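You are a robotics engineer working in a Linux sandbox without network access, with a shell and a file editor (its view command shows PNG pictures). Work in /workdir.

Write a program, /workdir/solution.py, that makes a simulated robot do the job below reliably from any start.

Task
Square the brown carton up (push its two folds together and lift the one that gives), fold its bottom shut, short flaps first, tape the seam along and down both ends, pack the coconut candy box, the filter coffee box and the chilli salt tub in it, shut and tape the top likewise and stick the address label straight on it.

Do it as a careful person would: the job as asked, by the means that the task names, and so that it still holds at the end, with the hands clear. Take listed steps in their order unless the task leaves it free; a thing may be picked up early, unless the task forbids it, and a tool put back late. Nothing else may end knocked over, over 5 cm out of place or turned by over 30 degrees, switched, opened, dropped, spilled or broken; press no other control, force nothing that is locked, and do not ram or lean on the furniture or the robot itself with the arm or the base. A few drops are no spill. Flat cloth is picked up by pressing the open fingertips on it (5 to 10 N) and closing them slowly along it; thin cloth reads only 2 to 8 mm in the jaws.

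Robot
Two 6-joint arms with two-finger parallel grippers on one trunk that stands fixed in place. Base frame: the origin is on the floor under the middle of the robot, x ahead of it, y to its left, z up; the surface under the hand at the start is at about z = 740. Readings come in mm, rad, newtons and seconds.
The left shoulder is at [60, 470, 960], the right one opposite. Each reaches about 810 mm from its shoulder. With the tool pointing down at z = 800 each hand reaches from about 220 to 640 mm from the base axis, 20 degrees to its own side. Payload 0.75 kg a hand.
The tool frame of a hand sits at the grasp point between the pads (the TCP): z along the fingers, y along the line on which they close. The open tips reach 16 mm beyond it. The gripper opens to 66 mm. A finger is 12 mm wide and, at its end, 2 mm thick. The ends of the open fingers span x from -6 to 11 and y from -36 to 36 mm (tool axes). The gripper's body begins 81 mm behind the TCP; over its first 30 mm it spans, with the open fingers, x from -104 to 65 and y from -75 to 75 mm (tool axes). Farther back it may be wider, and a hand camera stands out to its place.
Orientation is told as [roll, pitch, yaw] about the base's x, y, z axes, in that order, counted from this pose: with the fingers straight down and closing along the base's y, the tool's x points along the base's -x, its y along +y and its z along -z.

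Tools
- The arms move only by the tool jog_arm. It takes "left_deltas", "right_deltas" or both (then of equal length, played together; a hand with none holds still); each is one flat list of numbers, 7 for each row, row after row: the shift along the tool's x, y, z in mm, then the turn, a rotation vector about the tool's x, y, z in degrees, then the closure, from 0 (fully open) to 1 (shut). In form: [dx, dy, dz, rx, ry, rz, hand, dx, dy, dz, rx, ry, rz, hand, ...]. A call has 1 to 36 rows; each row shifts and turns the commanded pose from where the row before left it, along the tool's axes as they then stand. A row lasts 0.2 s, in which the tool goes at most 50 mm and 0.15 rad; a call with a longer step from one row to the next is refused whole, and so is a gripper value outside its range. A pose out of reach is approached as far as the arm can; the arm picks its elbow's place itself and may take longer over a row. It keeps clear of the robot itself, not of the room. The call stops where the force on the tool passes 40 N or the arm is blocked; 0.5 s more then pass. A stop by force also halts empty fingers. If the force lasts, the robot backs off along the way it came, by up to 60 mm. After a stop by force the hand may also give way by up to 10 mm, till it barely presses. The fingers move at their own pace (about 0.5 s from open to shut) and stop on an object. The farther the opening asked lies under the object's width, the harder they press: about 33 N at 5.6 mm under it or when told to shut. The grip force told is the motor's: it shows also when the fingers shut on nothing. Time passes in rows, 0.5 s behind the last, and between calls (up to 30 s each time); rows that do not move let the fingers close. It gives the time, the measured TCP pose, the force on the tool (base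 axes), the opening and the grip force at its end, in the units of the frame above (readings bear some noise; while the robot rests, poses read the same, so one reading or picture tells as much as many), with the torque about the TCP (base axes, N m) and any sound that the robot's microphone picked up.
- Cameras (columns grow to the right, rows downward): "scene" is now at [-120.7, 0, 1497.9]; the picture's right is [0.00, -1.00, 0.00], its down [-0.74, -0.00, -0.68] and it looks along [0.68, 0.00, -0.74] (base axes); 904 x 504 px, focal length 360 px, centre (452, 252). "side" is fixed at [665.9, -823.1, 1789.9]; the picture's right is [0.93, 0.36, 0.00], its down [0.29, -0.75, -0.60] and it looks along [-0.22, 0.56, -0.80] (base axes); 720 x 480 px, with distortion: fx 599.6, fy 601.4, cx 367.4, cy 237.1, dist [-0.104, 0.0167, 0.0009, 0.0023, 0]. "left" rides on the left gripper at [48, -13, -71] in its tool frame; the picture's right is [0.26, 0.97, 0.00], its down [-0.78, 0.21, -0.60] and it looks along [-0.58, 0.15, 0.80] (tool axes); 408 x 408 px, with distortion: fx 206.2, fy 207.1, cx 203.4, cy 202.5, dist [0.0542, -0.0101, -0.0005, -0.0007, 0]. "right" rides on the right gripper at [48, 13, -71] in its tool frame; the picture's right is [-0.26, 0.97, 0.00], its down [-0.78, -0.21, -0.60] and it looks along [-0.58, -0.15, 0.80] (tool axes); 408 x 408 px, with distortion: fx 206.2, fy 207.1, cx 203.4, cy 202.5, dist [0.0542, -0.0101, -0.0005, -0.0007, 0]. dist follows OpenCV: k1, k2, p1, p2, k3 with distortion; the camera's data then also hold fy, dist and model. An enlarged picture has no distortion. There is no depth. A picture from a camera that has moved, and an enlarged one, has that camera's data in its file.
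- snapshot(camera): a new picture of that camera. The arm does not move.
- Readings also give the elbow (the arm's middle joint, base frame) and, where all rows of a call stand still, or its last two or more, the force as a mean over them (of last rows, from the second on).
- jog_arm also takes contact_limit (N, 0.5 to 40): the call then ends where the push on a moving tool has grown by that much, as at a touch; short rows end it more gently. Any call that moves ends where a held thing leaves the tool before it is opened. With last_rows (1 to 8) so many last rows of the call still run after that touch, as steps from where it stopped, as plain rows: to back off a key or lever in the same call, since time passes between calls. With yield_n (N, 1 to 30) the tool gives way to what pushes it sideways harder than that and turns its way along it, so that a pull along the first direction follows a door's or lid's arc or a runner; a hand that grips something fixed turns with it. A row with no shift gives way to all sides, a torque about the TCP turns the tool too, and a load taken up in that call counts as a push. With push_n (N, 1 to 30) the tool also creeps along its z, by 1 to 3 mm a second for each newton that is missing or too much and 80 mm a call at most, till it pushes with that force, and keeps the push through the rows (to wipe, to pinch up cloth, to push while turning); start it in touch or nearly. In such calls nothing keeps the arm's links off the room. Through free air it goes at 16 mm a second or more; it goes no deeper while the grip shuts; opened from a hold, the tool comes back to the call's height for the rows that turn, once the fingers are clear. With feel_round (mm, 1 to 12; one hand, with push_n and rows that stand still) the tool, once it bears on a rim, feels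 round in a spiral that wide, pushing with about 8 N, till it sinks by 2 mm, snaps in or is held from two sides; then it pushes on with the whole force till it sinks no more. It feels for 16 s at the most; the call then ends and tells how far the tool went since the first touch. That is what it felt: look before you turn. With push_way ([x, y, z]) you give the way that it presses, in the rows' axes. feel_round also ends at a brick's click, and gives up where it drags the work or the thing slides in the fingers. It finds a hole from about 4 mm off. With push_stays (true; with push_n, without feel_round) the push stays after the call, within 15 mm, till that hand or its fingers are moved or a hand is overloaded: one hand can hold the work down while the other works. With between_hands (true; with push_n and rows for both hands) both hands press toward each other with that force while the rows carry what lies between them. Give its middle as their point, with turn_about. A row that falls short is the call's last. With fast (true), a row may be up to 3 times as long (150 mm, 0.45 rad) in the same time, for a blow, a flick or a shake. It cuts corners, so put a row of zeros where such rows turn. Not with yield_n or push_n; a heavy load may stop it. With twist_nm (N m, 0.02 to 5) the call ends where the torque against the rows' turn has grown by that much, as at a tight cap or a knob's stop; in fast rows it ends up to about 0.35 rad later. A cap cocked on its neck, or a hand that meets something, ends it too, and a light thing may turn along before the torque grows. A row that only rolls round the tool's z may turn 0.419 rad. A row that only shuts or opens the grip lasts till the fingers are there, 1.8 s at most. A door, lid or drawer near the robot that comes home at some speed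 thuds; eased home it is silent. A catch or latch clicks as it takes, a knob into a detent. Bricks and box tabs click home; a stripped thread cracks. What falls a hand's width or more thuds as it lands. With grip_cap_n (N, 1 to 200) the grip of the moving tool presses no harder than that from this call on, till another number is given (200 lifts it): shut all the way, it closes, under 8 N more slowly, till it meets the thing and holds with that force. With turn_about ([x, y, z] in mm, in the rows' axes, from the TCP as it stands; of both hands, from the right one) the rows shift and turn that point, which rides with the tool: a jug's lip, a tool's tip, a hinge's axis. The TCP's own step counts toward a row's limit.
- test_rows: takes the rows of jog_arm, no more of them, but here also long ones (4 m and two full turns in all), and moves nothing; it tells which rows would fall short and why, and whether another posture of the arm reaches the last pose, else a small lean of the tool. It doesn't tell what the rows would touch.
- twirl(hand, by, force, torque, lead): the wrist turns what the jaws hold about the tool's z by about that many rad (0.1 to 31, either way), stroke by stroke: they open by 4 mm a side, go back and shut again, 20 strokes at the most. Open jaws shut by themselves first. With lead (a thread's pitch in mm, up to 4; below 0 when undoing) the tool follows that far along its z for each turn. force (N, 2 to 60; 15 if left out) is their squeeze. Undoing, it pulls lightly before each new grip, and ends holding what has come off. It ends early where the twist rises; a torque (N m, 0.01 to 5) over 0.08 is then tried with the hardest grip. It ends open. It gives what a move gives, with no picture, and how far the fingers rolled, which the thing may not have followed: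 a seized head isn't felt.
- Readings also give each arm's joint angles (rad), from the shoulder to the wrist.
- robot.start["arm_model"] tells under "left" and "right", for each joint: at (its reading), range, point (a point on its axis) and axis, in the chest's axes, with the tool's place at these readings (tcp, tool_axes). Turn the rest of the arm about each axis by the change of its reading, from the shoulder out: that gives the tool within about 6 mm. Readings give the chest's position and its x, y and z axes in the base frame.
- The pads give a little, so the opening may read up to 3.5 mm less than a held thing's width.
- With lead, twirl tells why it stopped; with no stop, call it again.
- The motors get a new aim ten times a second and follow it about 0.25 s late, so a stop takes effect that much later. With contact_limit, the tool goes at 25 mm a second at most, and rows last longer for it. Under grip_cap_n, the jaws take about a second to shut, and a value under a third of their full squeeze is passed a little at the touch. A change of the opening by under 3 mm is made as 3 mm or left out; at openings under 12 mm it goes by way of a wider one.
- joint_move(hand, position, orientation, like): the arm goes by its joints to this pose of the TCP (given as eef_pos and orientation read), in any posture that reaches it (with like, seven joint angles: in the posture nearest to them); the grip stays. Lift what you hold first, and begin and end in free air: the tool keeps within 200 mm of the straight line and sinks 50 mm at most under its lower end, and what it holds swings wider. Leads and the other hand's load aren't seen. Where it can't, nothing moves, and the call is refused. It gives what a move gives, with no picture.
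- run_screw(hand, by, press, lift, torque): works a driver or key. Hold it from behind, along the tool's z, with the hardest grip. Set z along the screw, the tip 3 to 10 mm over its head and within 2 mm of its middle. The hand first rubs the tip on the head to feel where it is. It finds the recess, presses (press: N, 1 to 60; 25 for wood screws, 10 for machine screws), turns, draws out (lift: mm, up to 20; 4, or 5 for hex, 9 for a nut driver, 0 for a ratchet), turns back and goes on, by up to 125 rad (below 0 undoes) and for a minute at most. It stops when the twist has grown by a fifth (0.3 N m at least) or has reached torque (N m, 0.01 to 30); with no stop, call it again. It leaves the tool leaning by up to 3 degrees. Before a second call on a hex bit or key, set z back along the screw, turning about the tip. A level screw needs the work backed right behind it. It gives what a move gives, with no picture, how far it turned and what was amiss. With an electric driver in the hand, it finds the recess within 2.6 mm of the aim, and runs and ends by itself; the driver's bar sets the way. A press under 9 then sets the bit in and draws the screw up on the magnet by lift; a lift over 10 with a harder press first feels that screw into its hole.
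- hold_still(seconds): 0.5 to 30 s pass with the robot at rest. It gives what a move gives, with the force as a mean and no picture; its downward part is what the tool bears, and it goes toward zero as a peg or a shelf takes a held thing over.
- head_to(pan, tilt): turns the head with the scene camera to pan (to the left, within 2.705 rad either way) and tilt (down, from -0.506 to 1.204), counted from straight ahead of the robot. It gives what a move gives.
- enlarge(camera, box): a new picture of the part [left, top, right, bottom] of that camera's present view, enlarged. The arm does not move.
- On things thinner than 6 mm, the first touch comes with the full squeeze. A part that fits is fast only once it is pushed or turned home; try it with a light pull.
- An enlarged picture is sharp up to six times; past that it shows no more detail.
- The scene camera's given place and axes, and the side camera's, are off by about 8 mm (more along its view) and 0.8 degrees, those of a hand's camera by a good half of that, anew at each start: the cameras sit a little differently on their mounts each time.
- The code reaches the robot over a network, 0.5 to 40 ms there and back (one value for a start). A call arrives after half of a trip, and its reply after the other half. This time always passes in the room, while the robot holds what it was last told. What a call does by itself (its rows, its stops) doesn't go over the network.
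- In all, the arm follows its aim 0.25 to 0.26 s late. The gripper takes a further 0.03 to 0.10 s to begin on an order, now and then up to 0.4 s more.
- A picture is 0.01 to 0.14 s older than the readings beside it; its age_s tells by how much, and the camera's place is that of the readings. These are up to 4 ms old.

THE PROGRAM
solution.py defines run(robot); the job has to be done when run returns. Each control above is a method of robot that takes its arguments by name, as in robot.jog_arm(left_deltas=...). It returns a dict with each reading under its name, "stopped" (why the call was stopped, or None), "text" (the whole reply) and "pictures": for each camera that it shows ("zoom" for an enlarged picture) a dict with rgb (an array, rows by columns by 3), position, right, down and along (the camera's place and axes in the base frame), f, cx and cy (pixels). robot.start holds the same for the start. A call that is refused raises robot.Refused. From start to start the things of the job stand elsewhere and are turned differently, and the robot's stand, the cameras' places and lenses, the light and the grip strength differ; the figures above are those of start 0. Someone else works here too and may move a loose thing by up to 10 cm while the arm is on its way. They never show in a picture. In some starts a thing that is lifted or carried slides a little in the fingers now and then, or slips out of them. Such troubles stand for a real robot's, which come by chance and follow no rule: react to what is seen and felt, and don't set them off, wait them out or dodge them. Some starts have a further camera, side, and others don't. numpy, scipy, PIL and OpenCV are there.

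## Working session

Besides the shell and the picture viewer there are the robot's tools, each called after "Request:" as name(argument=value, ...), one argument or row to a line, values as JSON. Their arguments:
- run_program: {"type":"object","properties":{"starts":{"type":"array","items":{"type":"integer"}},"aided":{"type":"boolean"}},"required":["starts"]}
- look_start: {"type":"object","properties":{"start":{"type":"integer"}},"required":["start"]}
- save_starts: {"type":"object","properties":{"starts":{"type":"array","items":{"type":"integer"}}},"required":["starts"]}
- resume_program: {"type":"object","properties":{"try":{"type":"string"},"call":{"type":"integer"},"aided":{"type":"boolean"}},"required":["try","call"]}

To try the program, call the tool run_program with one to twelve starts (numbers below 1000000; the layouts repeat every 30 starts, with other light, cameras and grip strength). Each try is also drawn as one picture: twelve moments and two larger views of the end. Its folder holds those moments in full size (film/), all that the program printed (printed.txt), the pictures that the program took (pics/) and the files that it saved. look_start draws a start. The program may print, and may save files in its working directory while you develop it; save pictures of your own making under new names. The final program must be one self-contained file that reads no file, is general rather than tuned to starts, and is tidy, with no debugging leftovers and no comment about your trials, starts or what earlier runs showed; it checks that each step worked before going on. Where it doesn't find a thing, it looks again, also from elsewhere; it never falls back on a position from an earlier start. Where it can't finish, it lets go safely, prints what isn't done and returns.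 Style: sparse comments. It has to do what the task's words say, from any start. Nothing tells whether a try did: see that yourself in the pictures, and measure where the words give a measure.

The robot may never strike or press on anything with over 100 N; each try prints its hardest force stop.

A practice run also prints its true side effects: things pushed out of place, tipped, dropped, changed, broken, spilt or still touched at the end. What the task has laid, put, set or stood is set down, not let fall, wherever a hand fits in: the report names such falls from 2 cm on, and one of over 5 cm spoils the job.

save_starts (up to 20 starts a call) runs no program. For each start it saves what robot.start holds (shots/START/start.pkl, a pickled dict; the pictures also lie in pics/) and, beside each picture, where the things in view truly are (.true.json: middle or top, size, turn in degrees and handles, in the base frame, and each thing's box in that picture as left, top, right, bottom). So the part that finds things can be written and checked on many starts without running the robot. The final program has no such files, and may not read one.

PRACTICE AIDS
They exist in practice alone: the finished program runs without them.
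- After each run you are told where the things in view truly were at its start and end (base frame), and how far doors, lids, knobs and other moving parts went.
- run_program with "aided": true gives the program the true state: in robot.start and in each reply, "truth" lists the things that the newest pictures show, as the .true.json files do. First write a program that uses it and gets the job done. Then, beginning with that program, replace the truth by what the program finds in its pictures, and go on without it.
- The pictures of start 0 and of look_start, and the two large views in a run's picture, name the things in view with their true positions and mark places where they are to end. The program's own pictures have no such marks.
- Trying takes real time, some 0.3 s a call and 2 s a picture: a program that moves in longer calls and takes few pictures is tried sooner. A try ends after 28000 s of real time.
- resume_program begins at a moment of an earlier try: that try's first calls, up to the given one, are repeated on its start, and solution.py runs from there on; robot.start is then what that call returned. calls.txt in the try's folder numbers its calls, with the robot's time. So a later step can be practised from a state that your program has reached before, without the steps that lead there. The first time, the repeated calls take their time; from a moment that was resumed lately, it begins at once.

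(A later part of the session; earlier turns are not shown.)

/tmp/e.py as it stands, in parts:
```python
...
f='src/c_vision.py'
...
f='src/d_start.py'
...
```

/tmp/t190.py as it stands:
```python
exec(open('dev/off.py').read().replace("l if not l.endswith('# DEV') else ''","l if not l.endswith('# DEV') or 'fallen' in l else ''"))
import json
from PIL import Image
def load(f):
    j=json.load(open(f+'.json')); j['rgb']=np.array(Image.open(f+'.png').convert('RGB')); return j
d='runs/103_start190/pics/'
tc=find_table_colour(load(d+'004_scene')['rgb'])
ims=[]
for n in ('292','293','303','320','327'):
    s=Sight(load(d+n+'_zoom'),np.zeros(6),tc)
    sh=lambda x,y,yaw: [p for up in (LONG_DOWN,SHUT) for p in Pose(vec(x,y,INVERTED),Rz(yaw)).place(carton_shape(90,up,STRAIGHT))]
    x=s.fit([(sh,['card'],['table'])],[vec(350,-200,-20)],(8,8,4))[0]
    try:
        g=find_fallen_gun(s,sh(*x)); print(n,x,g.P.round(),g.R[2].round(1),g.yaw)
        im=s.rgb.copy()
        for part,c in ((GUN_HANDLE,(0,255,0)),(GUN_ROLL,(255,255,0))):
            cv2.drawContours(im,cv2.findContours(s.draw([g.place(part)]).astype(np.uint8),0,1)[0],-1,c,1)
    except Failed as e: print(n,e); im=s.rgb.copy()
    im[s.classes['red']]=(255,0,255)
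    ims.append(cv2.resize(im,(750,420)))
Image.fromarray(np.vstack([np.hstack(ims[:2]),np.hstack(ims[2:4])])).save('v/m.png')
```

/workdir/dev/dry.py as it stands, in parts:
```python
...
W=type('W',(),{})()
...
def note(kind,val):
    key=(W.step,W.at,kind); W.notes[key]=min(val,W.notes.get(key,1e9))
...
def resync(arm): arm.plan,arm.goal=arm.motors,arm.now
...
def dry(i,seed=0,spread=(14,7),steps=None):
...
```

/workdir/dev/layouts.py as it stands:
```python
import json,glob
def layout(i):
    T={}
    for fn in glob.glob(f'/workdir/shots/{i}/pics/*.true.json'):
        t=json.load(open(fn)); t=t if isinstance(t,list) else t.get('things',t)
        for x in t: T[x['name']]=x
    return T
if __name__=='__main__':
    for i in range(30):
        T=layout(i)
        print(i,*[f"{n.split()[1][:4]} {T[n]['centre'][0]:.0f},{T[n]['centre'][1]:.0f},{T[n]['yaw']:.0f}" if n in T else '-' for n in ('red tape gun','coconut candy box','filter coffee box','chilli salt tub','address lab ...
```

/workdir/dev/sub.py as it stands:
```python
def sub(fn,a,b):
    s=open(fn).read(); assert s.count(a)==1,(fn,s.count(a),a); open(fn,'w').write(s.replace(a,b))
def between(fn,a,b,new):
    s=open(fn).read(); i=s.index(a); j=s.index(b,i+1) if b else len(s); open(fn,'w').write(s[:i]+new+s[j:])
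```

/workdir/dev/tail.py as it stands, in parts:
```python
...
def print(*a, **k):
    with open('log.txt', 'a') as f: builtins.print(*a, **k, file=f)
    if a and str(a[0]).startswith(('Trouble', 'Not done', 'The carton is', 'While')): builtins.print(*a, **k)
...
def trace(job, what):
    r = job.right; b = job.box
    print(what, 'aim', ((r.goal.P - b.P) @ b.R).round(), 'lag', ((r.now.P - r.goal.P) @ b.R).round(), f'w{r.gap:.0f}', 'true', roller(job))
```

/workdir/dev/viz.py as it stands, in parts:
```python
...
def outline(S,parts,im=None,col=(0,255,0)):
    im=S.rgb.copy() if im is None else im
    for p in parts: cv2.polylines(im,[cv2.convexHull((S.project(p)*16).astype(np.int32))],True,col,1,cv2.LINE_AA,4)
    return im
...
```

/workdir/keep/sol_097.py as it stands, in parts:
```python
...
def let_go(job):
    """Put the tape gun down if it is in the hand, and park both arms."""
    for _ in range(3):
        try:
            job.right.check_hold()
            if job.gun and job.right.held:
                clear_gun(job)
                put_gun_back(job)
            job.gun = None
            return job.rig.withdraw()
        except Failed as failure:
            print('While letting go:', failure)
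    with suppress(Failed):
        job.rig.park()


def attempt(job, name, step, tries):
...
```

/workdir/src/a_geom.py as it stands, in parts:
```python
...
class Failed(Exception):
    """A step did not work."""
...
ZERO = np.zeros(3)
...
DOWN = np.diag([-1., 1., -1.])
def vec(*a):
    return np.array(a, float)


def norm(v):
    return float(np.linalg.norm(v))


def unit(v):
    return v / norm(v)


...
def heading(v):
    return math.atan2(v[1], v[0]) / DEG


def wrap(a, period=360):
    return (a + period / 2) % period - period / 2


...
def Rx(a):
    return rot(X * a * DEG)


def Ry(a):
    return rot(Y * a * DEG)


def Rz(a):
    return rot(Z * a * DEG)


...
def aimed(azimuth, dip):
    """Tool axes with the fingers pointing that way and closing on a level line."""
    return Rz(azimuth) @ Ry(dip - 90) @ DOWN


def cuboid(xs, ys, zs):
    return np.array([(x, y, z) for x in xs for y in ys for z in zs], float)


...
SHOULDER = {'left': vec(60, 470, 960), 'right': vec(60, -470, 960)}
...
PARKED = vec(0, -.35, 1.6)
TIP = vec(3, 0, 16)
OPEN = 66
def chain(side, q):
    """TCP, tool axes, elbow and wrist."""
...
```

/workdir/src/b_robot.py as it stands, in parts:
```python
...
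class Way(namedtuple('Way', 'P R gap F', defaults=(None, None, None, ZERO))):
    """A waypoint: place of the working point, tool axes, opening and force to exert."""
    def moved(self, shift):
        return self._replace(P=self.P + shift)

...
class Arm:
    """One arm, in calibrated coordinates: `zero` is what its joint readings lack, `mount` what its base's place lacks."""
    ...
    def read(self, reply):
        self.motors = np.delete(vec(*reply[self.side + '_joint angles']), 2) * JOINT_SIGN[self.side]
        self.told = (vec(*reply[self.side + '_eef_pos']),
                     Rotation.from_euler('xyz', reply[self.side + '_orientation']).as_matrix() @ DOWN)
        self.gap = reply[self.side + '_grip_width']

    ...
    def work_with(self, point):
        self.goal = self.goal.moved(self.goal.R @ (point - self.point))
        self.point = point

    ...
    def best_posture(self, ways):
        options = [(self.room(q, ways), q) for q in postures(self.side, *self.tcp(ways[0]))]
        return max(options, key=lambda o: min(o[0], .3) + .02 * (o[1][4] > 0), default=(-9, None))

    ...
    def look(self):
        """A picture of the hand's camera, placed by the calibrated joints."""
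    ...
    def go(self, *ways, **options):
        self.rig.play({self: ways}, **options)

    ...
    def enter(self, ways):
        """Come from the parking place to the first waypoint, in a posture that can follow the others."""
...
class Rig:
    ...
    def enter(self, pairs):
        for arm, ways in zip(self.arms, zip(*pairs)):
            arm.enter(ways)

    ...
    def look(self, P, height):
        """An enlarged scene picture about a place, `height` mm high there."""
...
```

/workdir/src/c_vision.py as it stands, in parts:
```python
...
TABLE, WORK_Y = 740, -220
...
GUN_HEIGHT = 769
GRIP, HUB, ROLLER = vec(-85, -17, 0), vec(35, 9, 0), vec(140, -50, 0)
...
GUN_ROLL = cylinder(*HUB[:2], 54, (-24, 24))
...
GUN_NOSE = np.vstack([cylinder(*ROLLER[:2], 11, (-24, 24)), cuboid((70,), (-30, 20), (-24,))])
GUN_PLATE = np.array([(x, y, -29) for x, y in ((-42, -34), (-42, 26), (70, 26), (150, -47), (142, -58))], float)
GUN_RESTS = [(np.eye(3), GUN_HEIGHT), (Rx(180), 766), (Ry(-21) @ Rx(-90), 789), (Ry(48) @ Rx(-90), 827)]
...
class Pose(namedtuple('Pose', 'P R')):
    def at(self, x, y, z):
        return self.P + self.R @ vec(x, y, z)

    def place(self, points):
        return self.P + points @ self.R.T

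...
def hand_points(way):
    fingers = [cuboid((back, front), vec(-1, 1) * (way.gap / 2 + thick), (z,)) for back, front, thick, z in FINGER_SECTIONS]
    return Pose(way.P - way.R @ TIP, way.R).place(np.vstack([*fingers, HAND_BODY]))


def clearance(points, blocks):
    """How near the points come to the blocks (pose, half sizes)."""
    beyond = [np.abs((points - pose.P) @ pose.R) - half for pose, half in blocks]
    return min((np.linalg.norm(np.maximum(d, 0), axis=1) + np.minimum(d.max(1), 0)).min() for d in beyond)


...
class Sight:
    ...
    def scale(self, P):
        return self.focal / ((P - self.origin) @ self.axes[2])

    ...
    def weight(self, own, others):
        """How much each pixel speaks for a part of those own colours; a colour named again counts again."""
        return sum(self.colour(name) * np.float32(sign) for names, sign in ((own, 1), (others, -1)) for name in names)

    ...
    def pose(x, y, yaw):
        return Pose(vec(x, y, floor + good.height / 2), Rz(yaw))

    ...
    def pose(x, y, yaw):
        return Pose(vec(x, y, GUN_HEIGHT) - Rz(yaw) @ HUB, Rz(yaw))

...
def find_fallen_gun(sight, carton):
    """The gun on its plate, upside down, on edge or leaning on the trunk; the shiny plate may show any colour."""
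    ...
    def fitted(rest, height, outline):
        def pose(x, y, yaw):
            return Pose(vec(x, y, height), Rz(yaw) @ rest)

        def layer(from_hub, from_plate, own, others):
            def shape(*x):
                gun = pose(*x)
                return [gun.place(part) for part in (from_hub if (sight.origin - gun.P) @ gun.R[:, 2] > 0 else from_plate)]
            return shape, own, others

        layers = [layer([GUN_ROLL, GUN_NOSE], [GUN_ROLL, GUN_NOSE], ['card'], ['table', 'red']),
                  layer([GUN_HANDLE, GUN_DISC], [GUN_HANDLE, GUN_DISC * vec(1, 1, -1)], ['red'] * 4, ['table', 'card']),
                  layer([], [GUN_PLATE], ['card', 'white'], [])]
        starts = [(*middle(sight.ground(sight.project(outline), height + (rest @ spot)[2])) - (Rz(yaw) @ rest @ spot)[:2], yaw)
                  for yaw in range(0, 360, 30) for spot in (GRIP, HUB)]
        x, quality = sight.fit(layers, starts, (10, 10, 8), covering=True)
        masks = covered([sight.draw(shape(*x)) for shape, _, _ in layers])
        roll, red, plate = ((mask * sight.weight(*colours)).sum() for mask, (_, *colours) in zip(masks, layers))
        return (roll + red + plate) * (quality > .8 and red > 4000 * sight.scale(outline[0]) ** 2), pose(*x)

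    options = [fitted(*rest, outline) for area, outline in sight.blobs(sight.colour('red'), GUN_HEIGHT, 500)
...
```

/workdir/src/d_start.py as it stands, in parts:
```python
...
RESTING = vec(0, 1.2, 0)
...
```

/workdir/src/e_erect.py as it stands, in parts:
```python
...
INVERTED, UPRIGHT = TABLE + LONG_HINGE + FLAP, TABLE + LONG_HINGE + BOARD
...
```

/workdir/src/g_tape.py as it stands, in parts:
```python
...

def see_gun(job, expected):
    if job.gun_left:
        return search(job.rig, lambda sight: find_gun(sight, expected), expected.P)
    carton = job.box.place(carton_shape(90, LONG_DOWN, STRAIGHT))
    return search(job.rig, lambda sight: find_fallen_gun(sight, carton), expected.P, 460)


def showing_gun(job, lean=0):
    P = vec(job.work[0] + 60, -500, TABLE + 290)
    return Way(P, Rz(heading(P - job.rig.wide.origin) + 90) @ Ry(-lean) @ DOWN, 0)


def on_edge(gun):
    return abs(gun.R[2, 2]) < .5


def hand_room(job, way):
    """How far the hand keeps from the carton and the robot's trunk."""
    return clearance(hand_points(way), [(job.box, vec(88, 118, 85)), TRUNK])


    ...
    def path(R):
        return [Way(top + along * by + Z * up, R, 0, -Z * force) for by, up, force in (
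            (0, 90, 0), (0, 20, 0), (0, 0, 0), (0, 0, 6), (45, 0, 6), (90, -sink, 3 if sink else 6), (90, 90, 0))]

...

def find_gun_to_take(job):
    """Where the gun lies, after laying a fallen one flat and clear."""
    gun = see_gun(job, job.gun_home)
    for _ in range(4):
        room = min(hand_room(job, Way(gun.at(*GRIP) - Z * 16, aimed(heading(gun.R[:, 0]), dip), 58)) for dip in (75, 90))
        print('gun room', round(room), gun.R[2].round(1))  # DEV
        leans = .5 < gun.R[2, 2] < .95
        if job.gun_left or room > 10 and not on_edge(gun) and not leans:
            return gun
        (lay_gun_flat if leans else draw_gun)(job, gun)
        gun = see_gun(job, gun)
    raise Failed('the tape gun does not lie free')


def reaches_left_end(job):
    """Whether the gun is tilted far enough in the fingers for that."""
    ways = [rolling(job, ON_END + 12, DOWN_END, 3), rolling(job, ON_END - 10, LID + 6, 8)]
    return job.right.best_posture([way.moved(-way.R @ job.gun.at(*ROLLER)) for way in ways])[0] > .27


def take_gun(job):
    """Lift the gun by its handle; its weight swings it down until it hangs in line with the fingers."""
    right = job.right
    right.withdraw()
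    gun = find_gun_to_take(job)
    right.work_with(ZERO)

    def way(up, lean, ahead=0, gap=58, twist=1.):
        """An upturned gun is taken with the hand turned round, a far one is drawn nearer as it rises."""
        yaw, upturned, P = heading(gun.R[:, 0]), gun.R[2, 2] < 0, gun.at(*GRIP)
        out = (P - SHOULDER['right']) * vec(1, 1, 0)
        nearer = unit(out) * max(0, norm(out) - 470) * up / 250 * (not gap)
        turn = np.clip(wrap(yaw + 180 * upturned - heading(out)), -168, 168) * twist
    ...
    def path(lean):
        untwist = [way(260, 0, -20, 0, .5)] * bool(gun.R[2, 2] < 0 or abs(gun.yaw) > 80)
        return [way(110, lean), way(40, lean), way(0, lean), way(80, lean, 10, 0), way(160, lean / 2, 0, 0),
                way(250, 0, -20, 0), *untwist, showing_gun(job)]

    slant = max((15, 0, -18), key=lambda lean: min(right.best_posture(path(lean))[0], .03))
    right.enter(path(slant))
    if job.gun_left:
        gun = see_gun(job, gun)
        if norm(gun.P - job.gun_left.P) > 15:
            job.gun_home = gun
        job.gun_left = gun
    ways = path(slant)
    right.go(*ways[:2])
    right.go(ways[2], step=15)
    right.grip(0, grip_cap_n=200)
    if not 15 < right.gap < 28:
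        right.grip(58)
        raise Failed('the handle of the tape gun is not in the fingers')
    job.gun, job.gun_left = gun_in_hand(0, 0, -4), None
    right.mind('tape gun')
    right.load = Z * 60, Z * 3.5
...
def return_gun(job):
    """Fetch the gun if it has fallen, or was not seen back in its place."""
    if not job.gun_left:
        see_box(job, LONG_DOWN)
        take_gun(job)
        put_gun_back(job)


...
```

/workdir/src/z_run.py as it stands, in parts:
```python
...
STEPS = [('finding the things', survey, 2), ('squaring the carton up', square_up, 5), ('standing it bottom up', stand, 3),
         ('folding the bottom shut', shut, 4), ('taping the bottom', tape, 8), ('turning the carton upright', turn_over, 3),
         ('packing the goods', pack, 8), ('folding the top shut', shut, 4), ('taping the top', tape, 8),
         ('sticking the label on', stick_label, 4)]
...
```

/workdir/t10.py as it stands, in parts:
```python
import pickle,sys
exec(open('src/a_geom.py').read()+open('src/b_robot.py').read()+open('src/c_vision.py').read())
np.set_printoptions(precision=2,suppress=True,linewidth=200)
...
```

```bash
cd /workdir; cat dev/dry.py; ls dev; sed -n '/^def see_box/,/^def stand/p' src/e_erect.py; cat src/f_close.py | sed -n '75,125p'
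```

```text
"""Kinematic dry run: python3 dev/dry.py [layouts]"""
import sys, pickle, inspect, glob, math
sys.path.insert(0,'/workdir/dev')
from layouts import layout
src=''.join(open(f).read() for f in sorted(glob.glob('/workdir/src/[a-z]_*.py')))
exec('\n'.join(l if not l.endswith('# DEV') else '' for l in src.split('\n')))
GUNS=pickle.load(open('/workdir/dev/guns.pkl','rb'))
EDGES=pickle.load(open('/workdir/dev/edges.pkl','rb'))
W=type('W',(),{})()
def where():
    return [f.function for f in inspect.stack(0)[2:] if f.function not in ('go','play','both','shift','grip','<listcomp>','enter','jump','park','row','_row','fake_call','call','<dictcomp>')][0]
class Dummy:
    def share(s,*a): return 1
def fake_call(rig,tool,**k):
    for a in rig.arms:
        if tool=='jog_arm' and a.side+'_deltas' in k:
            a.motors=a.plan.copy(); a.gap=a.goal.gap
            if a.gap==0:
                names=[f.function for f in inspect.stack(0)]
                if a.side=='right' and ('take_gun' in names or W.job.gun): a.gap=22
                if 'pick' in names or 'put_in' in names or 'hand_over' in names: a.gap=W.good.width-1.5
    return {'text':'','stopped':None}
Rig.call=fake_call
Rig.look=lambda *a,**k: Dummy(); Arm.look=lambda *a: Dummy(); Rig.face=lambda *a: 0
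def note(kind,val):
    key=(W.step,W.at,kind); W.notes[key]=min(val,W.notes.get(key,1e9))
def check(arm,q,jump=False):
    job=W.job; p,R=chain(arm.side,q)[:2]
    pts=hand_points(Way(p+R@TIP,R,arm.goal.gap))
    blocks=[(pose,vec(*g[2:5])/2) for g,pose in job.goods.items() if not (W.at in('pick','put_in','hand_over','carrying','drag') and g==W.good or W.at=='drag' or g in job.packed)]
    ob=obstacles(job)[len(job.goods):]
    if W.at!='take_label': blocks+=ob[:2]
    if not job.gun and W.at not in('take_gun','put_gun_back'): blocks+=ob[2:7]
    if blocks: note(arm.side[0]+'-things',clearance(pts,blocks))
    note(arm.side[0]+'-table',pts[16:,2].min()-TABLE)
    if jump and job.box: note(arm.side[0]+'-jumpbox',clearance(pts,[(Pose(job.box.P+Z*(0 if job.box.P[2]==INVERTED or not job.folded else -40),job.box.R),vec(84,114,W.top if job.box.P[2]==INVERTED or not job.folded else 94))]))
    note(arm.side[0]+'-room',100*min((q-LOW).min(),(HIGH-q).min()))
def _row(arm,way):
    q=arm.joints(way,arm.plan); note(arm.side[0]+'-swing',100*(.5-np.abs(q-arm.plan).max())); arm.plan,arm.goal=q,way; check(arm,q); return [0]*7
Arm.row=_row
_play=Rig.play
def play(rig,*a,**k):
    W.at=where(); return _play(rig,*a,**k)
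Rig.play=play
def jump(arm,q):
    W.at=where()+'/jump'; W.top=54 if W.job.folded else 131
    for u in np.linspace(0,1,12)[1:]: check(arm,arm.plan+(q-arm.plan)*u,True)
    arm.plan=q; arm.motors=q.copy(); arm.goal=arm.way_at(q)
Arm.jump=jump
Rig.settle=lambda *a, **k: 0
def resync(arm): arm.plan,arm.goal=arm.motors,arm.now
Arm.resync=resync
def touch_table(job): job.touches=[1]
def jitter(mm,deg): return vec(*W.rng.uniform(-mm,mm,2),0),Rz(W.rng.uniform(-deg,deg))
def see_flat(job):
    if where()=='make_room':
        W.n+=1
        if W.n==3:
            d,R=jitter(7,3); W.flat=Pose(roomiest_place(job)+d,R)
    job.lying=vec(*W.flat.P[:2],W.flat.yaw,2,0); return W.flat
def see_lying(job,corners,free=0):
    c={(2,8,15):12,(2,20,35,50):22,(40,70,90,112):112,(25,45,75,90,105):91}.get(corners,corners[0])
    job.lying[3]=c; return W.flat,c
def see_box(job,upper,corner=90):
    if W.seen!=(W.step,where()) and where() not in('unmoved','put_in','slide'):
        d,R=jitter(*W.spread); job.box=Pose(vec(*job.work[:2],job.box.P[2])+d,R)
    W.seen=(W.step,where()); return job.box
def see_label(job): return job.label
def see_goods(job): job.goods={g:p for g,p in job.goods.items() if g not in job.packed}
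def search(rig,find,near=None,height=0): return W.job.gun_home
def find_held_gun(*a): return vec(W.rng.uniform(12,24),W.rng.uniform(-5,5),-3)
def seam_is_bare(job): return where()=='tape'
def bare_spots(*a): return []
def fit_good(sight,good,*a): W.good=good; return W.job.goods[good],1
_pick=pick
def pick(job,arm,grasp,*a): W.good=grasp.good; W.plan.append(arm.side[0]+grasp.good.colour); _pick(job,arm,grasp,*a)
_drag=drag
def drag(job,good):
    W.plan.append('drag'+good.colour); W.good=good; _drag(job,good); job.goods[good]=Pose(vec(*job.left.goal.P[:2],job.goods[good].P[2]),job.goods[good].R)
_li=look_inside
def look_inside(job,good):
    try: _li(job,good)
    except AttributeError: pass
    job.packed.append(good); job.carried=None
def find_held_label(*a): return vec(0,0,0,30)
def check_label(job): pass
def dry(i,seed=0,spread=(14,7),steps=None):
    T=layout(i); W.rng=np.random.default_rng(seed*100+i); W.notes={}; W.n=0; W.seen=0; W.spread=spread; W.plan=[]; W.packed={}
    rig=Rig.__new__(Rig); rig.arms=[]
    for side in('left','right'):
        a=Arm.__new__(Arm); a.rig,a.side,a.zero,a.mount,a.point,a.load,a.gap=rig,side,np.zeros(6),ZERO,TIP,(ZERO,ZERO),OPEN
        a.outward=Y if side=='left' else -Y; a.goal=Way(gap=OPEN); a.held=None; a.motors=np.r_[PARKED,RESTING]; a.resync(); rig.arms.append(a)
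    rig.left,rig.right=rig.arms; rig.wide=Dummy(); rig.wide.origin=vec(-120,0,1498)
    job=W.job=Job(rig); c=T['brown carton inside']; yaw=c['yaw']+90
    W.flat=Pose(vec(*c.get('top',c.get('centre'))[:2],TABLE)+Rz(yaw)@X*45,Rz(yaw))
    job.edge=EDGES.get(i,255); job.work=vec(np.clip(job.edge+90,365,410),WORK_Y,TABLE)
    g=GUNS[i]; job.gun_home=job.gun_left=Pose(vec(g[0],g[1],GUN_HEIGHT),Rz(g[2]))
    job.goods={g:Pose(vec(*T[g.name]['centre']),Rz(T[g.name]['yaw'])) for g in GOODS}
    l=T['address label']; job.label=Pose(vec(*l['centre']),Rz(l['yaw']+90))
    out=[]
    for n,(name,step,_) in enumerate(STEPS[1:],1):
        W.step=f'{n}{step.__name__}'
        try: step(job)
        except Failed as e:
            out.append(f'FAIL {W.step} {[f.function for f in inspect.trace()][1:3]} {str(e)[:70]}')
            job.gun=None
            for a in rig.arms: a.point=TIP; a.motors=np.r_[PARKED,RESTING]; a.resync()
            if n<=2: job.box=Pose(vec(*job.work[:2],INVERTED),np.eye(3))
            if n==5: job.box,job.folded=Pose(vec(*job.work[:2],UPRIGHT),np.eye(3)),False
            if n==6: job.goods={}
    lim={'things':3,'table':3,'jumpbox':8,'room':4,'swing':20}
    out+=[f'{s}.{a}.{k}={v:.0f}' for (s,a,k),v in W.notes.items() if v<lim[k[2:]]]
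    return out
if __name__=='__main__':
    for i in [int(a) for a in sys.argv[1:]] or range(30):
        print(i,*dry(i),W.plan,sep=' | ',flush=True)
bot.py
caltest.py
drop.py
drop2.py
drop3.py
dry.py
dry2.py
e1.py
e10.py
e11.py
e2.py
e3.py
e4.py
e5.py
e6.py
e7.py
e8.py
e9.py
edge.py
edges.pkl
ends.py
f.sh
fake.py
falltest.py
fv.py
guns.pkl
hometest.py
kin.py
l.sh
l3.py
l5.py
l6.py
l7.py
layouts.py
lg.sh
load.py
mont.py
off.py
pics.py
r.py
rollstat.py
s1.py
s2.py
s3.py
s4.py
shove.py
sub.py
t_lean.py
t_room.py
t_slide.py
t_tape.py
t_tape2.py
tail.py
viz.py
walls.py
x1.py
x2.py
x3.py
x4.py
def see_box(job, upper, corner=90):
    """Where the standing carton is; job.box holds the guess, `upper` the folds of its upper flaps."""
    z = job.box.P[2]
    lower = STRAIGHT if z == INVERTED else SHUT

    def shape(x, y, yaw, angle=corner):
        return Pose(vec(x, y, z), Rz(yaw)).place(carton_shape(angle, upper, lower))

    def find(sight):
        count = 3 if corner else 4
        starts = [(*job.box.P[:2] + d, job.box.yaw, 90)[:count] for d in ((0, 0), (40, 0), (-40, 0), (0, 40), (0, -40))]
        x, quality = sight.fit([(shape, ['card'], ['table'])], starts, (8, 8, 4, 4)[:count], doubt=vec(40, 40, 5, 9)[:count])
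        print('box', x.round(1), round(quality, 2), round(sight.explained(shape(*x), 'card'), 2), truth_box(job))  # DEV
        if quality < .88 or sight.explained(shape(*x), 'card') < .8:
            raise Failed('the standing carton is not seen')
        return x

    x = search(job.rig, find, job.box.P + Z * 20, 440)
    job.box = Pose(vec(*x[:2], z), Rz(x[2]))
    return job.box


def unmoved(job, upper):
    before = job.box
    box = see_box(job, upper)
    print('unmoved', (box.P - before.P).round(1), round(box.yaw - before.yaw, 1))  # DEV
    if norm(box.P - before.P) > 12 or abs(box.yaw - before.yaw) > 6:
        raise Failed('the carton has been moved')
    job.box = before


def at_ends(pose, reach, dip, roll, gap=58):
    """Both hands before the end walls; roll turns them about the carton's length."""
    return tuple(Way(pose.at(0, s * reach, 0), pose.R @ Ry(roll) @ aimed(-90 * s, dip), gap) for s in (1, -1))


def squeezing(pair, force):
    towards = unit(pair[1].P - pair[0].P) * force
    return pair[0].pushing(towards), pair[1].pushing(-towards)


def at_wall(pose, s, reach, side, lean):
    """A hand before the left (s 1) or right end wall; with side 1 or -1, a finger reaches round the far or near corner."""
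    R = min((aimed(-s * lean[0], lean[1]) @ Rz(roll) for roll in range(-66, 67, 2)), key=lambda R: abs(R[1, 1] + .34 * side))
    P = vec(side * (83 - 33 * abs(R[0, 1])), s * reach, 0) + abs(side) * vec(0, -11 * s, 20)
    return Way(pose.at(*P), pose.R @ R, OPEN)


def slide(job, upper, goal, yaw=0):
    """Slide the standing carton between both hands; once it is upright, they take it by two corners.

    If the left hand can't reach the far corner, the carton is only straightened and moved along its length.
    """
    rig, box = job.rig, job.box
    shift = (goal - box.P) * vec(1, 1, 0)
    side = 0 if box.P[2] == INVERTED else 1 if shift[0] < -8 else -1
    approach, carry = [(0, 170, 80), (0, 145, 5, 14), (0, 112, 0, 14)], [(0, 112, 8), (.5, 112, 8), (1, 112, 8)]
    release = [(1, 112, -3, 8), (1, 140, -2, 14), (1, 170, 70, 14)]

    def hand(arm, lean, u, reach, up, slack=0, lead=ZERO):
        R = Rz(box.yaw + (yaw - box.yaw) * u)
        return at_wall(Pose(box.P + shift * u + lead + R @ vec(side * slack, 0, up), R), arm.outward[1], reach, side, lean)

    def worth(arm, lean):
        ways = [hand(arm, lean, *stage) for stage in approach + carry + release]
        room = clearance(np.vstack([hand_points(way) for way in ways]), obstacles(job, carton=False) + [TRUNK])
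        return min(arm.best_posture(ways)[0], .15), min(room, 12)

    def held(*stage):
        return [hand(arm, lean, *stage) for arm, lean in zip(rig.arms, leans)]

    def best_leans():
        options = (90 + 20 * side, 55 if side else 5), (90, 45), (75, 45), (75, 30), (60, 35)
        return [max(options, key=lambda lean: worth(arm, lean)) for arm in rig.arms]

    leans = best_leans()
    if side == 1 and worth(job.left, leans[0])[0] < .06:
        side, shift = -1, shift * Y
        leans = best_leans()
    print('leans', leans, [vec(*worth(*o)).round(2) for o in zip(rig.arms, leans)])  # DEV
    rig.withdraw()
    rig.enter([held(*stage) for stage in approach + carry + release])
    unmoved(job, upper)
    rig.both(held(*approach[1]))
    rig.both(held(*approach[2]), *[squeezing(held(*stage), 14) for stage in approach[2:] + carry], step=10, turn=.06)
    job.box, lead = Pose(box.P + shift, Rz(yaw)), ZERO
    for _ in range(4):
        miss = box.P + shift - see_box(job, upper).P
        print('slide', side, 'miss', miss.round(), 'lead', lead.round(), lags(job), truth_box(job)[:44])  # DEV
        if norm(miss) < 7 or norm(lead + miss * .7) > 40:
            break
        lead = lead + miss * .7
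        rig.both(squeezing(held(1, 112, 8, 0, lead), 14), step=6)
    rig.both(squeezing(held(1, 112, -3, 0, lead), 14), *[held(*stage, lead) for stage in release], step=12)
    rig.park()
    return see_box(job, upper)


def centred(job, upper):
    """Where the standing carton is, after sliding it back if it was off the work place."""
    box = see_box(job, upper)
    for leeway in (.6 if job.tries else 1, 1):
        if norm(box.P[:2] - job.work[:2]) > 20 * leeway or abs(box.yaw) > 8 * leeway:
            box = slide(job, upper, job.work)
            print('slid', (box.P - job.work).round()[:2], round(box.yaw), truth_box(job)[:44])  # DEV
    return box


def stand(job):
                   box.R @ vec(-cos(angle), 0, sin(angle)) * -force)

    fold = [(0, 66, 0), (15, 66, 5), (40, 62, 5), (65, 54, 5), (90, 47, 8)]
    right.enter([far(-20, 110), far(-20, 72)] + [far(*f) for f in fold])
    unmoved(job, CREASED)
    pin = astride(76, 0, 40)
    left.go(astride(150, 70), astride(80, 62))
    left.go(astride(76, 0), pin, pin.pushing(-Z * 12), step=12, hold=1)
    print('pin', lags(job), truth_box(job))  # DEV
    right.go(far(-20, 72))
    rig.both(*[(pin.pushing(box.R @ X * force * cos(angle) - Z * 12), far(angle, radius, force))
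               for angle, radius, force in fold], step=12, hold=1)
    print('far', lags(job), truth_box(job))  # DEV
    if right.now.P[2] - right.goal.P[2] > 12:
        right.go(far(40, 66), far(-5, 75), far(-20, 110), step=15)
        left.go(pin, astride(76, 30, 44), astride(78, 66, 44), astride(150, 70), step=15)
        raise Failed('the far long flap did not go down')
    left.go(pin, astride(76, 30, 44), astride(78, 66, 44), step=15)
    job.folded = True
    rig.both(*[(near(angle, radius, force), far(*fold[-1]).pushing(box.R @ X * -force * cos(angle) - Z * 10))
               for angle, radius, force in fold], step=12, hold=1)
    print('near', lags(job), truth_box(job))  # DEV
    left.go(holding_flaps(box).pushing(-Z * 14))
    right.go(far(*fold[-1][:2]), far(60, 70), far(60, 70).moved(vec(0, -140, 50)))
    print('held', lags(job), truth_box(job))  # DEV


def hold_flaps(job):
    """Press both long flaps down from above, unless the left hand is on them already."""
    left = job.left
    if left.parked:
        box = centred(job, LONG_DOWN)
        left.enter([holding_flaps(box, 80).moved(Y * 100), holding_flaps(box, 70), holding_flaps(box)])
        left.go(holding_flaps(box, 70))
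        left.go(holding_flaps(box), holding_flaps(box).pushing(-Z * 14), step=10, hold=1)
    if left.now.P[2] - left.goal.P[2] > 10:
        raise Failed('the long flaps do not lie flat')


def shut(job):
    if not job.folded:
        centred(job, STRAIGHT)
        fold_short_flaps(job)
        see_box(job, SHORT_DOWN)
        crease(job)
        see_box(job, CREASED)
        fold_long_flaps(job)
    hold_flaps(job)
```

```bash
cd /workdir; cat > dev/t_fall.py <<'E'
"""Kinematic coverage of fetching a fallen gun: python3 dev/t_fall.py N [seed]"""
import sys,collections
N=int(sys.argv[1]); SEED=int(sys.argv[2]) if len(sys.argv)>2 else 0
exec(open('/workdir/dev/dry.py').read().split("if __name__")[0])
BODY=np.vstack([GUN_ROLL,cuboid(np.linspace(-153,-23,6),(-28,-6),(-16,16)),GUN_NOSE,GUN_PLATE])
def blocks(job): return [(job.box,vec(84,114,80 if job.box.P[2]==INVERTED else 54)._mul if 0 else vec(84,114,54)),(Pose(vec(*job.box.P[:2],790),job.box.R),vec(84,114,50))]
def see_gun(job,expected): return W.gun
def see_box(job,*a): return job.box
def search(rig,find,near=None,height=0): return W.job.gun_home
def check(arm,q,jump=False):
    job=W.job; p,R=chain(arm.side,q)[:2]
    pts=hand_points(Way(p+R@TIP,R,arm.goal.gap)); w,e=chain(arm.side,q)[3],chain(arm.side,q)[2]
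    note('box',clearance(pts,blocks(job))); note('trunk',clearance(pts,[(Pose(vec(0,0,700),np.eye(3)),vec(175,700,137))]))
    note('arm',clearance(np.linspace(e,w,8),blocks(job))-35)
_draw=draw_gun
def draw_gun(job,gun):
    _draw(job,gun); W.plan.append('draw')
    hub=gun.at(*HUB); new=W.pts[-1]; d=(new-hub)*vec(1,1,0)
    if on_edge(gun):
        R=Rz(heading(gun.R[:,0]))@(np.eye(3) if gun.R[:,2]@d<0 else Rx(180)); hub=hub+unit(d)*70
    else:
        tail=gun.at(-120,-17,0); hub2=hub+d*.9; R=Rz(.6*wrap(heading(hub2-tail)-heading(hub-tail)))@gun.R; hub=hub2
    W.gun=Pose(vec(*(hub-R@HUB)[:2],GUN_HEIGHT),R)
_park=Arm.park
def park(arm): W.pts.append(arm.goal.P); _park(arm)
Arm.park=park
stat=collections.Counter()
for n in range(N):
    i=n%30; dry.__defaults__; rng=np.random.default_rng(n+SEED*1000)
    _S=STEPS; STEPS=STEPS[:1]; dry(i); STEPS=_S; job=W.job; W.pts=[]; W.step=''
    job.folded=True; job.gun_left=None
    for _ in range(200):
        job.box=Pose(vec(*job.work[:2]+rng.uniform(-25,15,2),(INVERTED,UPRIGHT)[n//30%2]),Rz(rng.uniform(-12,12)))
        nose=vec(rng.uniform(350,600),rng.uniform(-560,-350),0); rest,h=GUN_RESTS[rng.choice(3,p=(.45,.3,.25))]; R=Rz(rng.uniform(0,360))@rest
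        gun=Pose(vec(*(nose-R@ROLLER)[:2],h),R); pts=gun.place(BODY)
        if clearance(pts,blocks(job))>2 and gun.at(*HUB)[0]>job.edge+10 and pts[:,0].min()>180 and gun.at(*HUB)[1]>-640 and pts[:,0].max()<720: break
    W.gun=gun; res='ok'
    for job.tries in range(3):
        try: return_gun(job); res='ok'; break
        except Failed as e:
            res=f'FAIL {[f.function for f in inspect.trace()][1:4]} {str(e)[:28]}'; job.gun=None; job.gun_left=None
            for a in job.rig.arms: a.point=TIP; a.held=None; a.motors=np.r_[PARKED,RESTING]; a.resync()
    bad=[f'{a}.{k}={v:.0f}' for (s,a,k),v in W.notes.items() if k in('box','trunk','arm') and v<0]
    stat[res[:4],bool(bad)]+=1
    if res!='ok' or bad: print(n,'box',job.box.P.round(),'hub',gun.at(*HUB).round(),'yaw',round(heading(gun.R[:,0])),'up',gun.R[2,2].round(),res,W.plan,*bad,flush=True)
print(stat)
E
sed -i 's/vec(84,114,80 if job.box.P\[2\]==INVERTED else 54)._mul if 0 else //' dev/t_fall.py; time python3 dev/t_fall.py 150 | cut -c1-220
```

```text
1 box [ 360. -207.  871.] hub [ 590. -374.  769.] yaw -62 up 1.0 FAIL ['return_gun', 'take_gun', 'find_gun_to_take'] the tape gun does not lie fr ['draw', 'draw', 'draw', 'draw', 'draw', 'draw', 'draw', 'draw', 'draw', '
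14 box [ 369. -226.  871.] hub [ 487. -437.  766.] yaw -95 up -1.0 ok ['draw', 'draw'] take_gun.box=-0
26 box [ 360. -236.  871.] hub [ 554. -272.  766.] yaw -132 up -1.0 FAIL ['return_gun', 'take_gun', 'enter'] the right arm has no way thr []
42 box [ 371. -227.  794.] hub [ 519. -464.  793.] yaw -86 up 0.0 FAIL ['return_gun', 'take_gun', 'find_gun_to_take'] the tape gun does not lie fr ['draw', 'draw', 'draw', 'draw', 'draw', 'draw', 'draw', 'draw', 'draw', 
51 box [ 369. -228.  794.] hub [ 637. -289.  769.] yaw -90 up 1.0 FAIL ['return_gun', 'take_gun', 'enter'] the right arm has no way thr []
69 box [ 359. -245.  871.] hub [ 560. -336.  793.] yaw -100 up 0.0 FAIL ['return_gun', 'take_gun', 'find_gun_to_take'] the tape gun does not lie fr ['draw', 'draw', 'draw', 'draw', 'draw', 'draw', 'draw', 'draw', 'draw',
80 box [ 371. -215.  871.] hub [ 645. -582.  766.] yaw 105 up -1.0 FAIL ['return_gun', 'take_gun', 'enter'] the right arm has no way thr []
144 box [ 373. -235.  871.] hub [ 654. -290.  769.] yaw -114 up 1.0 FAIL ['return_gun', 'take_gun', 'enter'] the right arm has no way thr []
Counter({('ok', False): 142, ('FAIL', False): 7, ('ok', True): 1})
real	0m33.146s
user	0m32.750s
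sys	0m0.166s
```

```bash
cd /workdir; python3 - <<'E'
import sys; sys.path.insert(0,'dev')
from sub import sub
sub('src/c_vision.py', '''        roll, red, plate = ((mask * sight.weight(*colours)).sum() for mask, (_, *colours) in zip(masks, layers))
        return (roll + red + plate) * (quality > .8 and red > 4000 * sight.scale(outline[0]) ** 2), pose(*x)
''', '''        roll, red, plate = ((mask * sight.weight(*colours)).sum() / sight.scale(outline[0]) ** 2
                            for mask, (_, *colours) in zip(masks, layers))
        print('fallen parts', vec(roll, red, plate).round(-2), round(quality, 2)) if quality > .8 and red > 4000 else 0  # DEV
        return (roll + red + plate) * (quality > .8 and red > 4000), pose(*x)
''')
E
python3 /tmp/t190.py | grep -v '^fallen \['; ls runs/*/fallen*.pkl | cut -d/ -f2 | cut -d_ -f1 | uniq -c; (python3 dev/falltest.py 094 > /tmp/f1.txt &  python3 dev/falltest.py 095 096 100 > /tmp/f2.txt; wait); cat /tmp/f1.txt /tmp/f2.txt | python3 -c "
import sys,re
parts=[]
for l in sys.stdin:
    if l.startswith('fallen parts'): parts.append([float(v) for v in re.findall(r'-?[\d.]+',l)])
    elif not l.startswith('fallen'):
        print(l.rstrip()[:120], max(parts,key=lambda p:sum(p[:3]),default=None)); parts=[]
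"
```

```text
292 the tape gun is not seen
fallen parts [   0. 7400.    0.] 1.0
fallen parts [-400. 7400.    0.] 0.85
fallen parts [-1000. 11000.     0.] 0.84
fallen parts [-700. 9500.    0.] 0.86
fallen parts [-400. 6400.    0.] 0.81
fallen parts [-400. 7300.    0.] 0.88
fallen parts [-1000. 10900.     0.] 0.83
293 [ 310.  -213.   -22.5] [ 173. -348.  803.] [-0.3 -0.4  0.9] 88.26042821876044
fallen parts [   0. 7400.    0.] 1.0
fallen parts [-400. 7300.    0.] 0.86
fallen parts [-1100. 11000.     0.] 0.81
303 [ 317.5 -210.   -24. ] [ 174. -343.  803.] [-0.3 -0.4  0.9] 87.76042821876047
fallen parts [   0. 7400.    0.] 1.0
fallen parts [-400. 7400.    0.] 0.85
fallen parts [  -0. 6100.    0.] 0.93
320 [ 311.5  -195.5   -20.25] [ 184. -598.  766.] [ 0.  0. -1.] 88.00000000000003
fallen parts [  -0. 6400.    0.] 0.94
fallen parts [-1000.  9500.     0.] 0.81
fallen parts [-400. 6100.    0.] 0.8
fallen parts [-1100.  9800.     0.] 0.8
fallen parts [-300. 5600.    0.] 0.89
fallen parts [-100. 5200.    0.] 0.88
fallen parts [-200. 4700.    0.] 0.87
fallen parts [  -0. 4300.    0.] 0.99
fallen parts [-200. 6700.    0.] 0.94
327 [ 311.5 -194.5  -20. ] [ 172. -338.  803.] [-0.3 -0.4  0.9] 88.26042821876044
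     38 091
     16 093
     26 094
      094_start10/fallen236.pkl 789.0 [ 0.4 -0.9 -0. ] [-8.  3.  1.] [-7.  3. -1.] 1 8s [8500.0, 36900.0, 0.0, 0.91]
  BAD 094_start10/fallen288.pkl 799.0 [-0.3 -0.2 -0.9] [-21.   1.   7.] [-184. -115.    2.] 154 9s [-400.0, 23500.0, 0.0, 0.93]
      094_start13/fallen395.pkl 767.0 [ 0.1  0.  -1. ] [-0. -3.  4.] [ 1. -3. -3.] 4 4s [3000.0, 7300.0, 7800.0, 0.94]
      094_start13/fallen469.pkl 789.0 [ 0.4 -0.9  0. ] [-3. -0. -1.] [-2.  0.  0.] 1 2s [7600.0, 18700.0, 900.0, 0.96]
      094_start17/fallen241.pkl 767.0 [ 0.1  0.  -1. ] [ 6. -2.  5.] [ 5. -4. -3.] 4 4s [3000.0, 5400.0, 8100.0, 0.95]
      094_start2/fallen272.pkl 769.0 [ 0. -0.  1.] [-9.  6. -0.] [-9.  6.  0.] 0 4s [9500.0, 29600.0, 0.0, 0.92]
  BAD 094_start2/fallen322.pkl 767.0 [ 0.1 -0.  -1. ] [-13.  13.   7.] [-6. 72. -0.] 179 4s [-0.0, 7800.0, 0.0, 0.93]
      094_start20/fallen241.pkl 767.0 [ 0.1 -0.  -1. ] [-0.  2.  7.] [-2. -3. -4.] 6 4s [1400.0, 10200.0, 5700.0, 0.94]
      094_start27/fallen228.pkl 789.0 [ 0.4 -0.9 -0. ] [-5.  1. -1.] [-6.  1.  0.] 0 3s [8300.0, 30100.0, 0.0, 0.93]
      094_start27/fallen290.pkl 767.0 [ 0.1 -0.  -1. ] [-4.  2.  4.] [-3. -3. -3.] 6 4s [1200.0, 23800.0, 3200.0, 0.95]
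      094_start27/fallen309.pkl 767.0 [ 0.1 -0.  -1. ] [-3.  2.  4.] [-2. -2. -3.] 6 5s [1200.0, 22500.0, 3100.0, 0.94]
      094_start27/fallen328.pkl 767.0 [ 0.1 -0.  -1. ] [-5.  3.  4.] [-4. -3. -3.] 5 5s [1200.0, 23800.0, 1400.0, 0.94]
      094_start8/fallen229.pkl 789.0 [ 0.4 -0.9  0. ] [ 3.  5. -0.] [3. 4. 0.] 0 3s [9400.0, 34400.0, 0.0, 0.94]
  BAD 094_start8/fallen288.pkl 785.0 [ 0.4 -0.9  0. ] [-3. 13. 12.] [3. 5. 1.] 7 6s [9100.0, 37700.0, 0.0, 0.88]
      094_start8/fallen339.pkl 769.0 [ 0. -0.  1.] [-1.  8. -0.] [1. 7. 0.] 1 6s [6600.0, 35400.0, 0.0, 0.9]
  BAD 094_start8/fallen399.pkl 761.0 [ 0.9  0.3 -0.3] none 2s None
```

```bash
cd /workdir; python3 - <<'E'
import sys; sys.path.insert(0,'dev')
from sub import sub, between
sub('src/c_vision.py', "(quality > .8 and red > 4000), pose(*x)", "(quality > .8 and red > 4000 and roll + plate > 1000), pose(*x)")
sub('src/g_tape.py', '''    return search(job.rig, lambda sight: find_fallen_gun(sight, carton), expected.P, 460)
''', '''    with suppress(Failed):
        return search(job.rig, lambda sight: find_fallen_gun(sight, carton), expected.P, 460)
    return find_fallen_gun(look_behind_carton(job), carton)
''')
sub('src/g_tape.py', '''def see_gun(job, expected):
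''', '''def look_behind_carton(job):
    job.right.enter([Way(vec(job.work[0] + 110, -330, TABLE + 300), aimed(35, 100), OPEN)])
    sight = job.right.look()
    job.right.park()
    return sight


def see_gun(job, expected):
''')
s=open('src/g_tape.py').read()
a=s.index('def find_gun_to_take'); b=s.index('def reaches_left_end')
s=s[:a]+'''def lifting(job, gun, lean):
    """Down to the handle and up with it. An upturned gun is taken with the hand turned round, a far one is drawn nearer."""
    yaw, upturned, P = heading(gun.R[:, 0]), gun.R[2, 2] < 0, gun.at(*GRIP)
    out = (P - SHOULDER['right']) * vec(1, 1, 0)

    def way(up, lean, ahead=0, gap=58, twist=1.):
        nearer = unit(out) * max(0, norm(out) - 470) * up / 250 * (not gap)
        turn = np.clip(wrap(yaw + 180 * upturned - heading(out)), -168, 168) * twist
        R = Rz(heading(out) + turn) @ Ry(lean if upturned else -lean) @ DOWN
        return Way(P + Rz(yaw) @ vec(ahead, 0, up) - nearer, R, gap)

    untwist = [way(260, 0, -20, 0, .5)] * bool(upturned or abs(gun.yaw) > 80)
    return [way(110, lean), way(40, lean), way(0, lean), way(80, lean, 10, 0), way(160, lean / 2, 0, 0),
            way(250, 0, -20, 0), *untwist, showing_gun(job)]


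def find_gun_to_take(job):
    """Where the gun lies and how the hand leans to take it, after laying a fallen one flat, clear and within reach."""
    def worth(lean):
        ways = [way.moved(way.R @ TIP) for way in lifting(job, gun, lean)]
        return min(job.right.best_posture(ways)[0] / .03, min(hand_room(job, way) for way in ways[:4]) / 15, 1)

    gun = see_gun(job, job.gun_home)
    for _ in range(4):
        lean, leans = max((15, 0, -18), key=worth), .5 < gun.R[2, 2] < .95
        print('gun room', lean, round(worth(lean), 2), gun.R[2].round(1))  # DEV
        if job.gun_left or worth(lean) > .6 and not on_edge(gun) and not leans:
            return gun, lean
        (lay_gun_flat if leans else draw_gun)(job, gun)
        gun = see_gun(job, gun)
    raise Failed('the tape gun does not lie free')


'''+s[b:]
a=s.index('    gun = find_gun_to_take(job)'); b=s.index('    if job.gun_left:\n        gun = see_gun(job, gun)')
s=s[:a]+'''    gun, slant = find_gun_to_take(job)
    right.work_with(ZERO)
    right.enter(lifting(job, gun, slant))
'''+s[b:]
s=s.replace("    ways = path(slant)\n    right.go(*ways[:2])","    ways = lifting(job, gun, slant)\n    right.go(*ways[:2])")
open('src/g_tape.py','w').write(s)
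E
(python3 dev/t_fall.py 300 | cut -c1-220 > /tmp/g1.txt & python3 dev/falltest.py 091 093 | grep -v '^fallen' | cut -c1-130 > /tmp/f1.txt; wait); cat /tmp/g1.txt; grep -c . /tmp/f1.txt; grep BAD /tmp/f1.txt
```

```text
150 box [ 344. -233.  794.] hub [ 504. -355.  793.] yaw -94 up 0.0 ok ['draw', 'draw', 'draw', 'draw'] draw_gun.box=-6
Counter({('ok', False): 299, ('ok', True): 1})
28
  BAD 091_start60/fallen72.pkl 798.0 [ 0.3 -0.9  0. ] [  7. -11. -11.] [  6. -10.  -8.] 2 2s
  BAD 091_start60/fallen129.pkl 827.0 [-0.9  0.4 -0. ] [ -6. -11.   1.] [-6. -5. -3.] 179 4s
  BAD 091_start65/fallen111.pkl 992.0 [-0.9  0.4 -0. ] none 2s
  BAD 091_start72/fallen94.pkl 777.0 [-0.1 -0.   1. ] [ 13.   0. -13.] [11.  0. -6.] 3 4s
  BAD 091_start72/fallen168.pkl 785.0 [ 0.5 -0.8  0.2] [-1.  2. 22.] [ 6. -4. -3.] 16 4s
  BAD 091_start72/fallen177.pkl 789.0 [ 0.5 -0.8  0.4] [ 7.  9. 11.] [ -2. -12.  -5.] 32 4s
  BAD 091_start72/fallen199.pkl 789.0 [0.1 0.8 0.6] [6. 9. 7.] [-15.  -9.  -6.] 141 4s
  BAD 091_start72/fallen214.pkl 788.0 [ 0.4 -0.7  0.7] [6. 8. 5.] [-17. -10.  -1.] 47 4s
```

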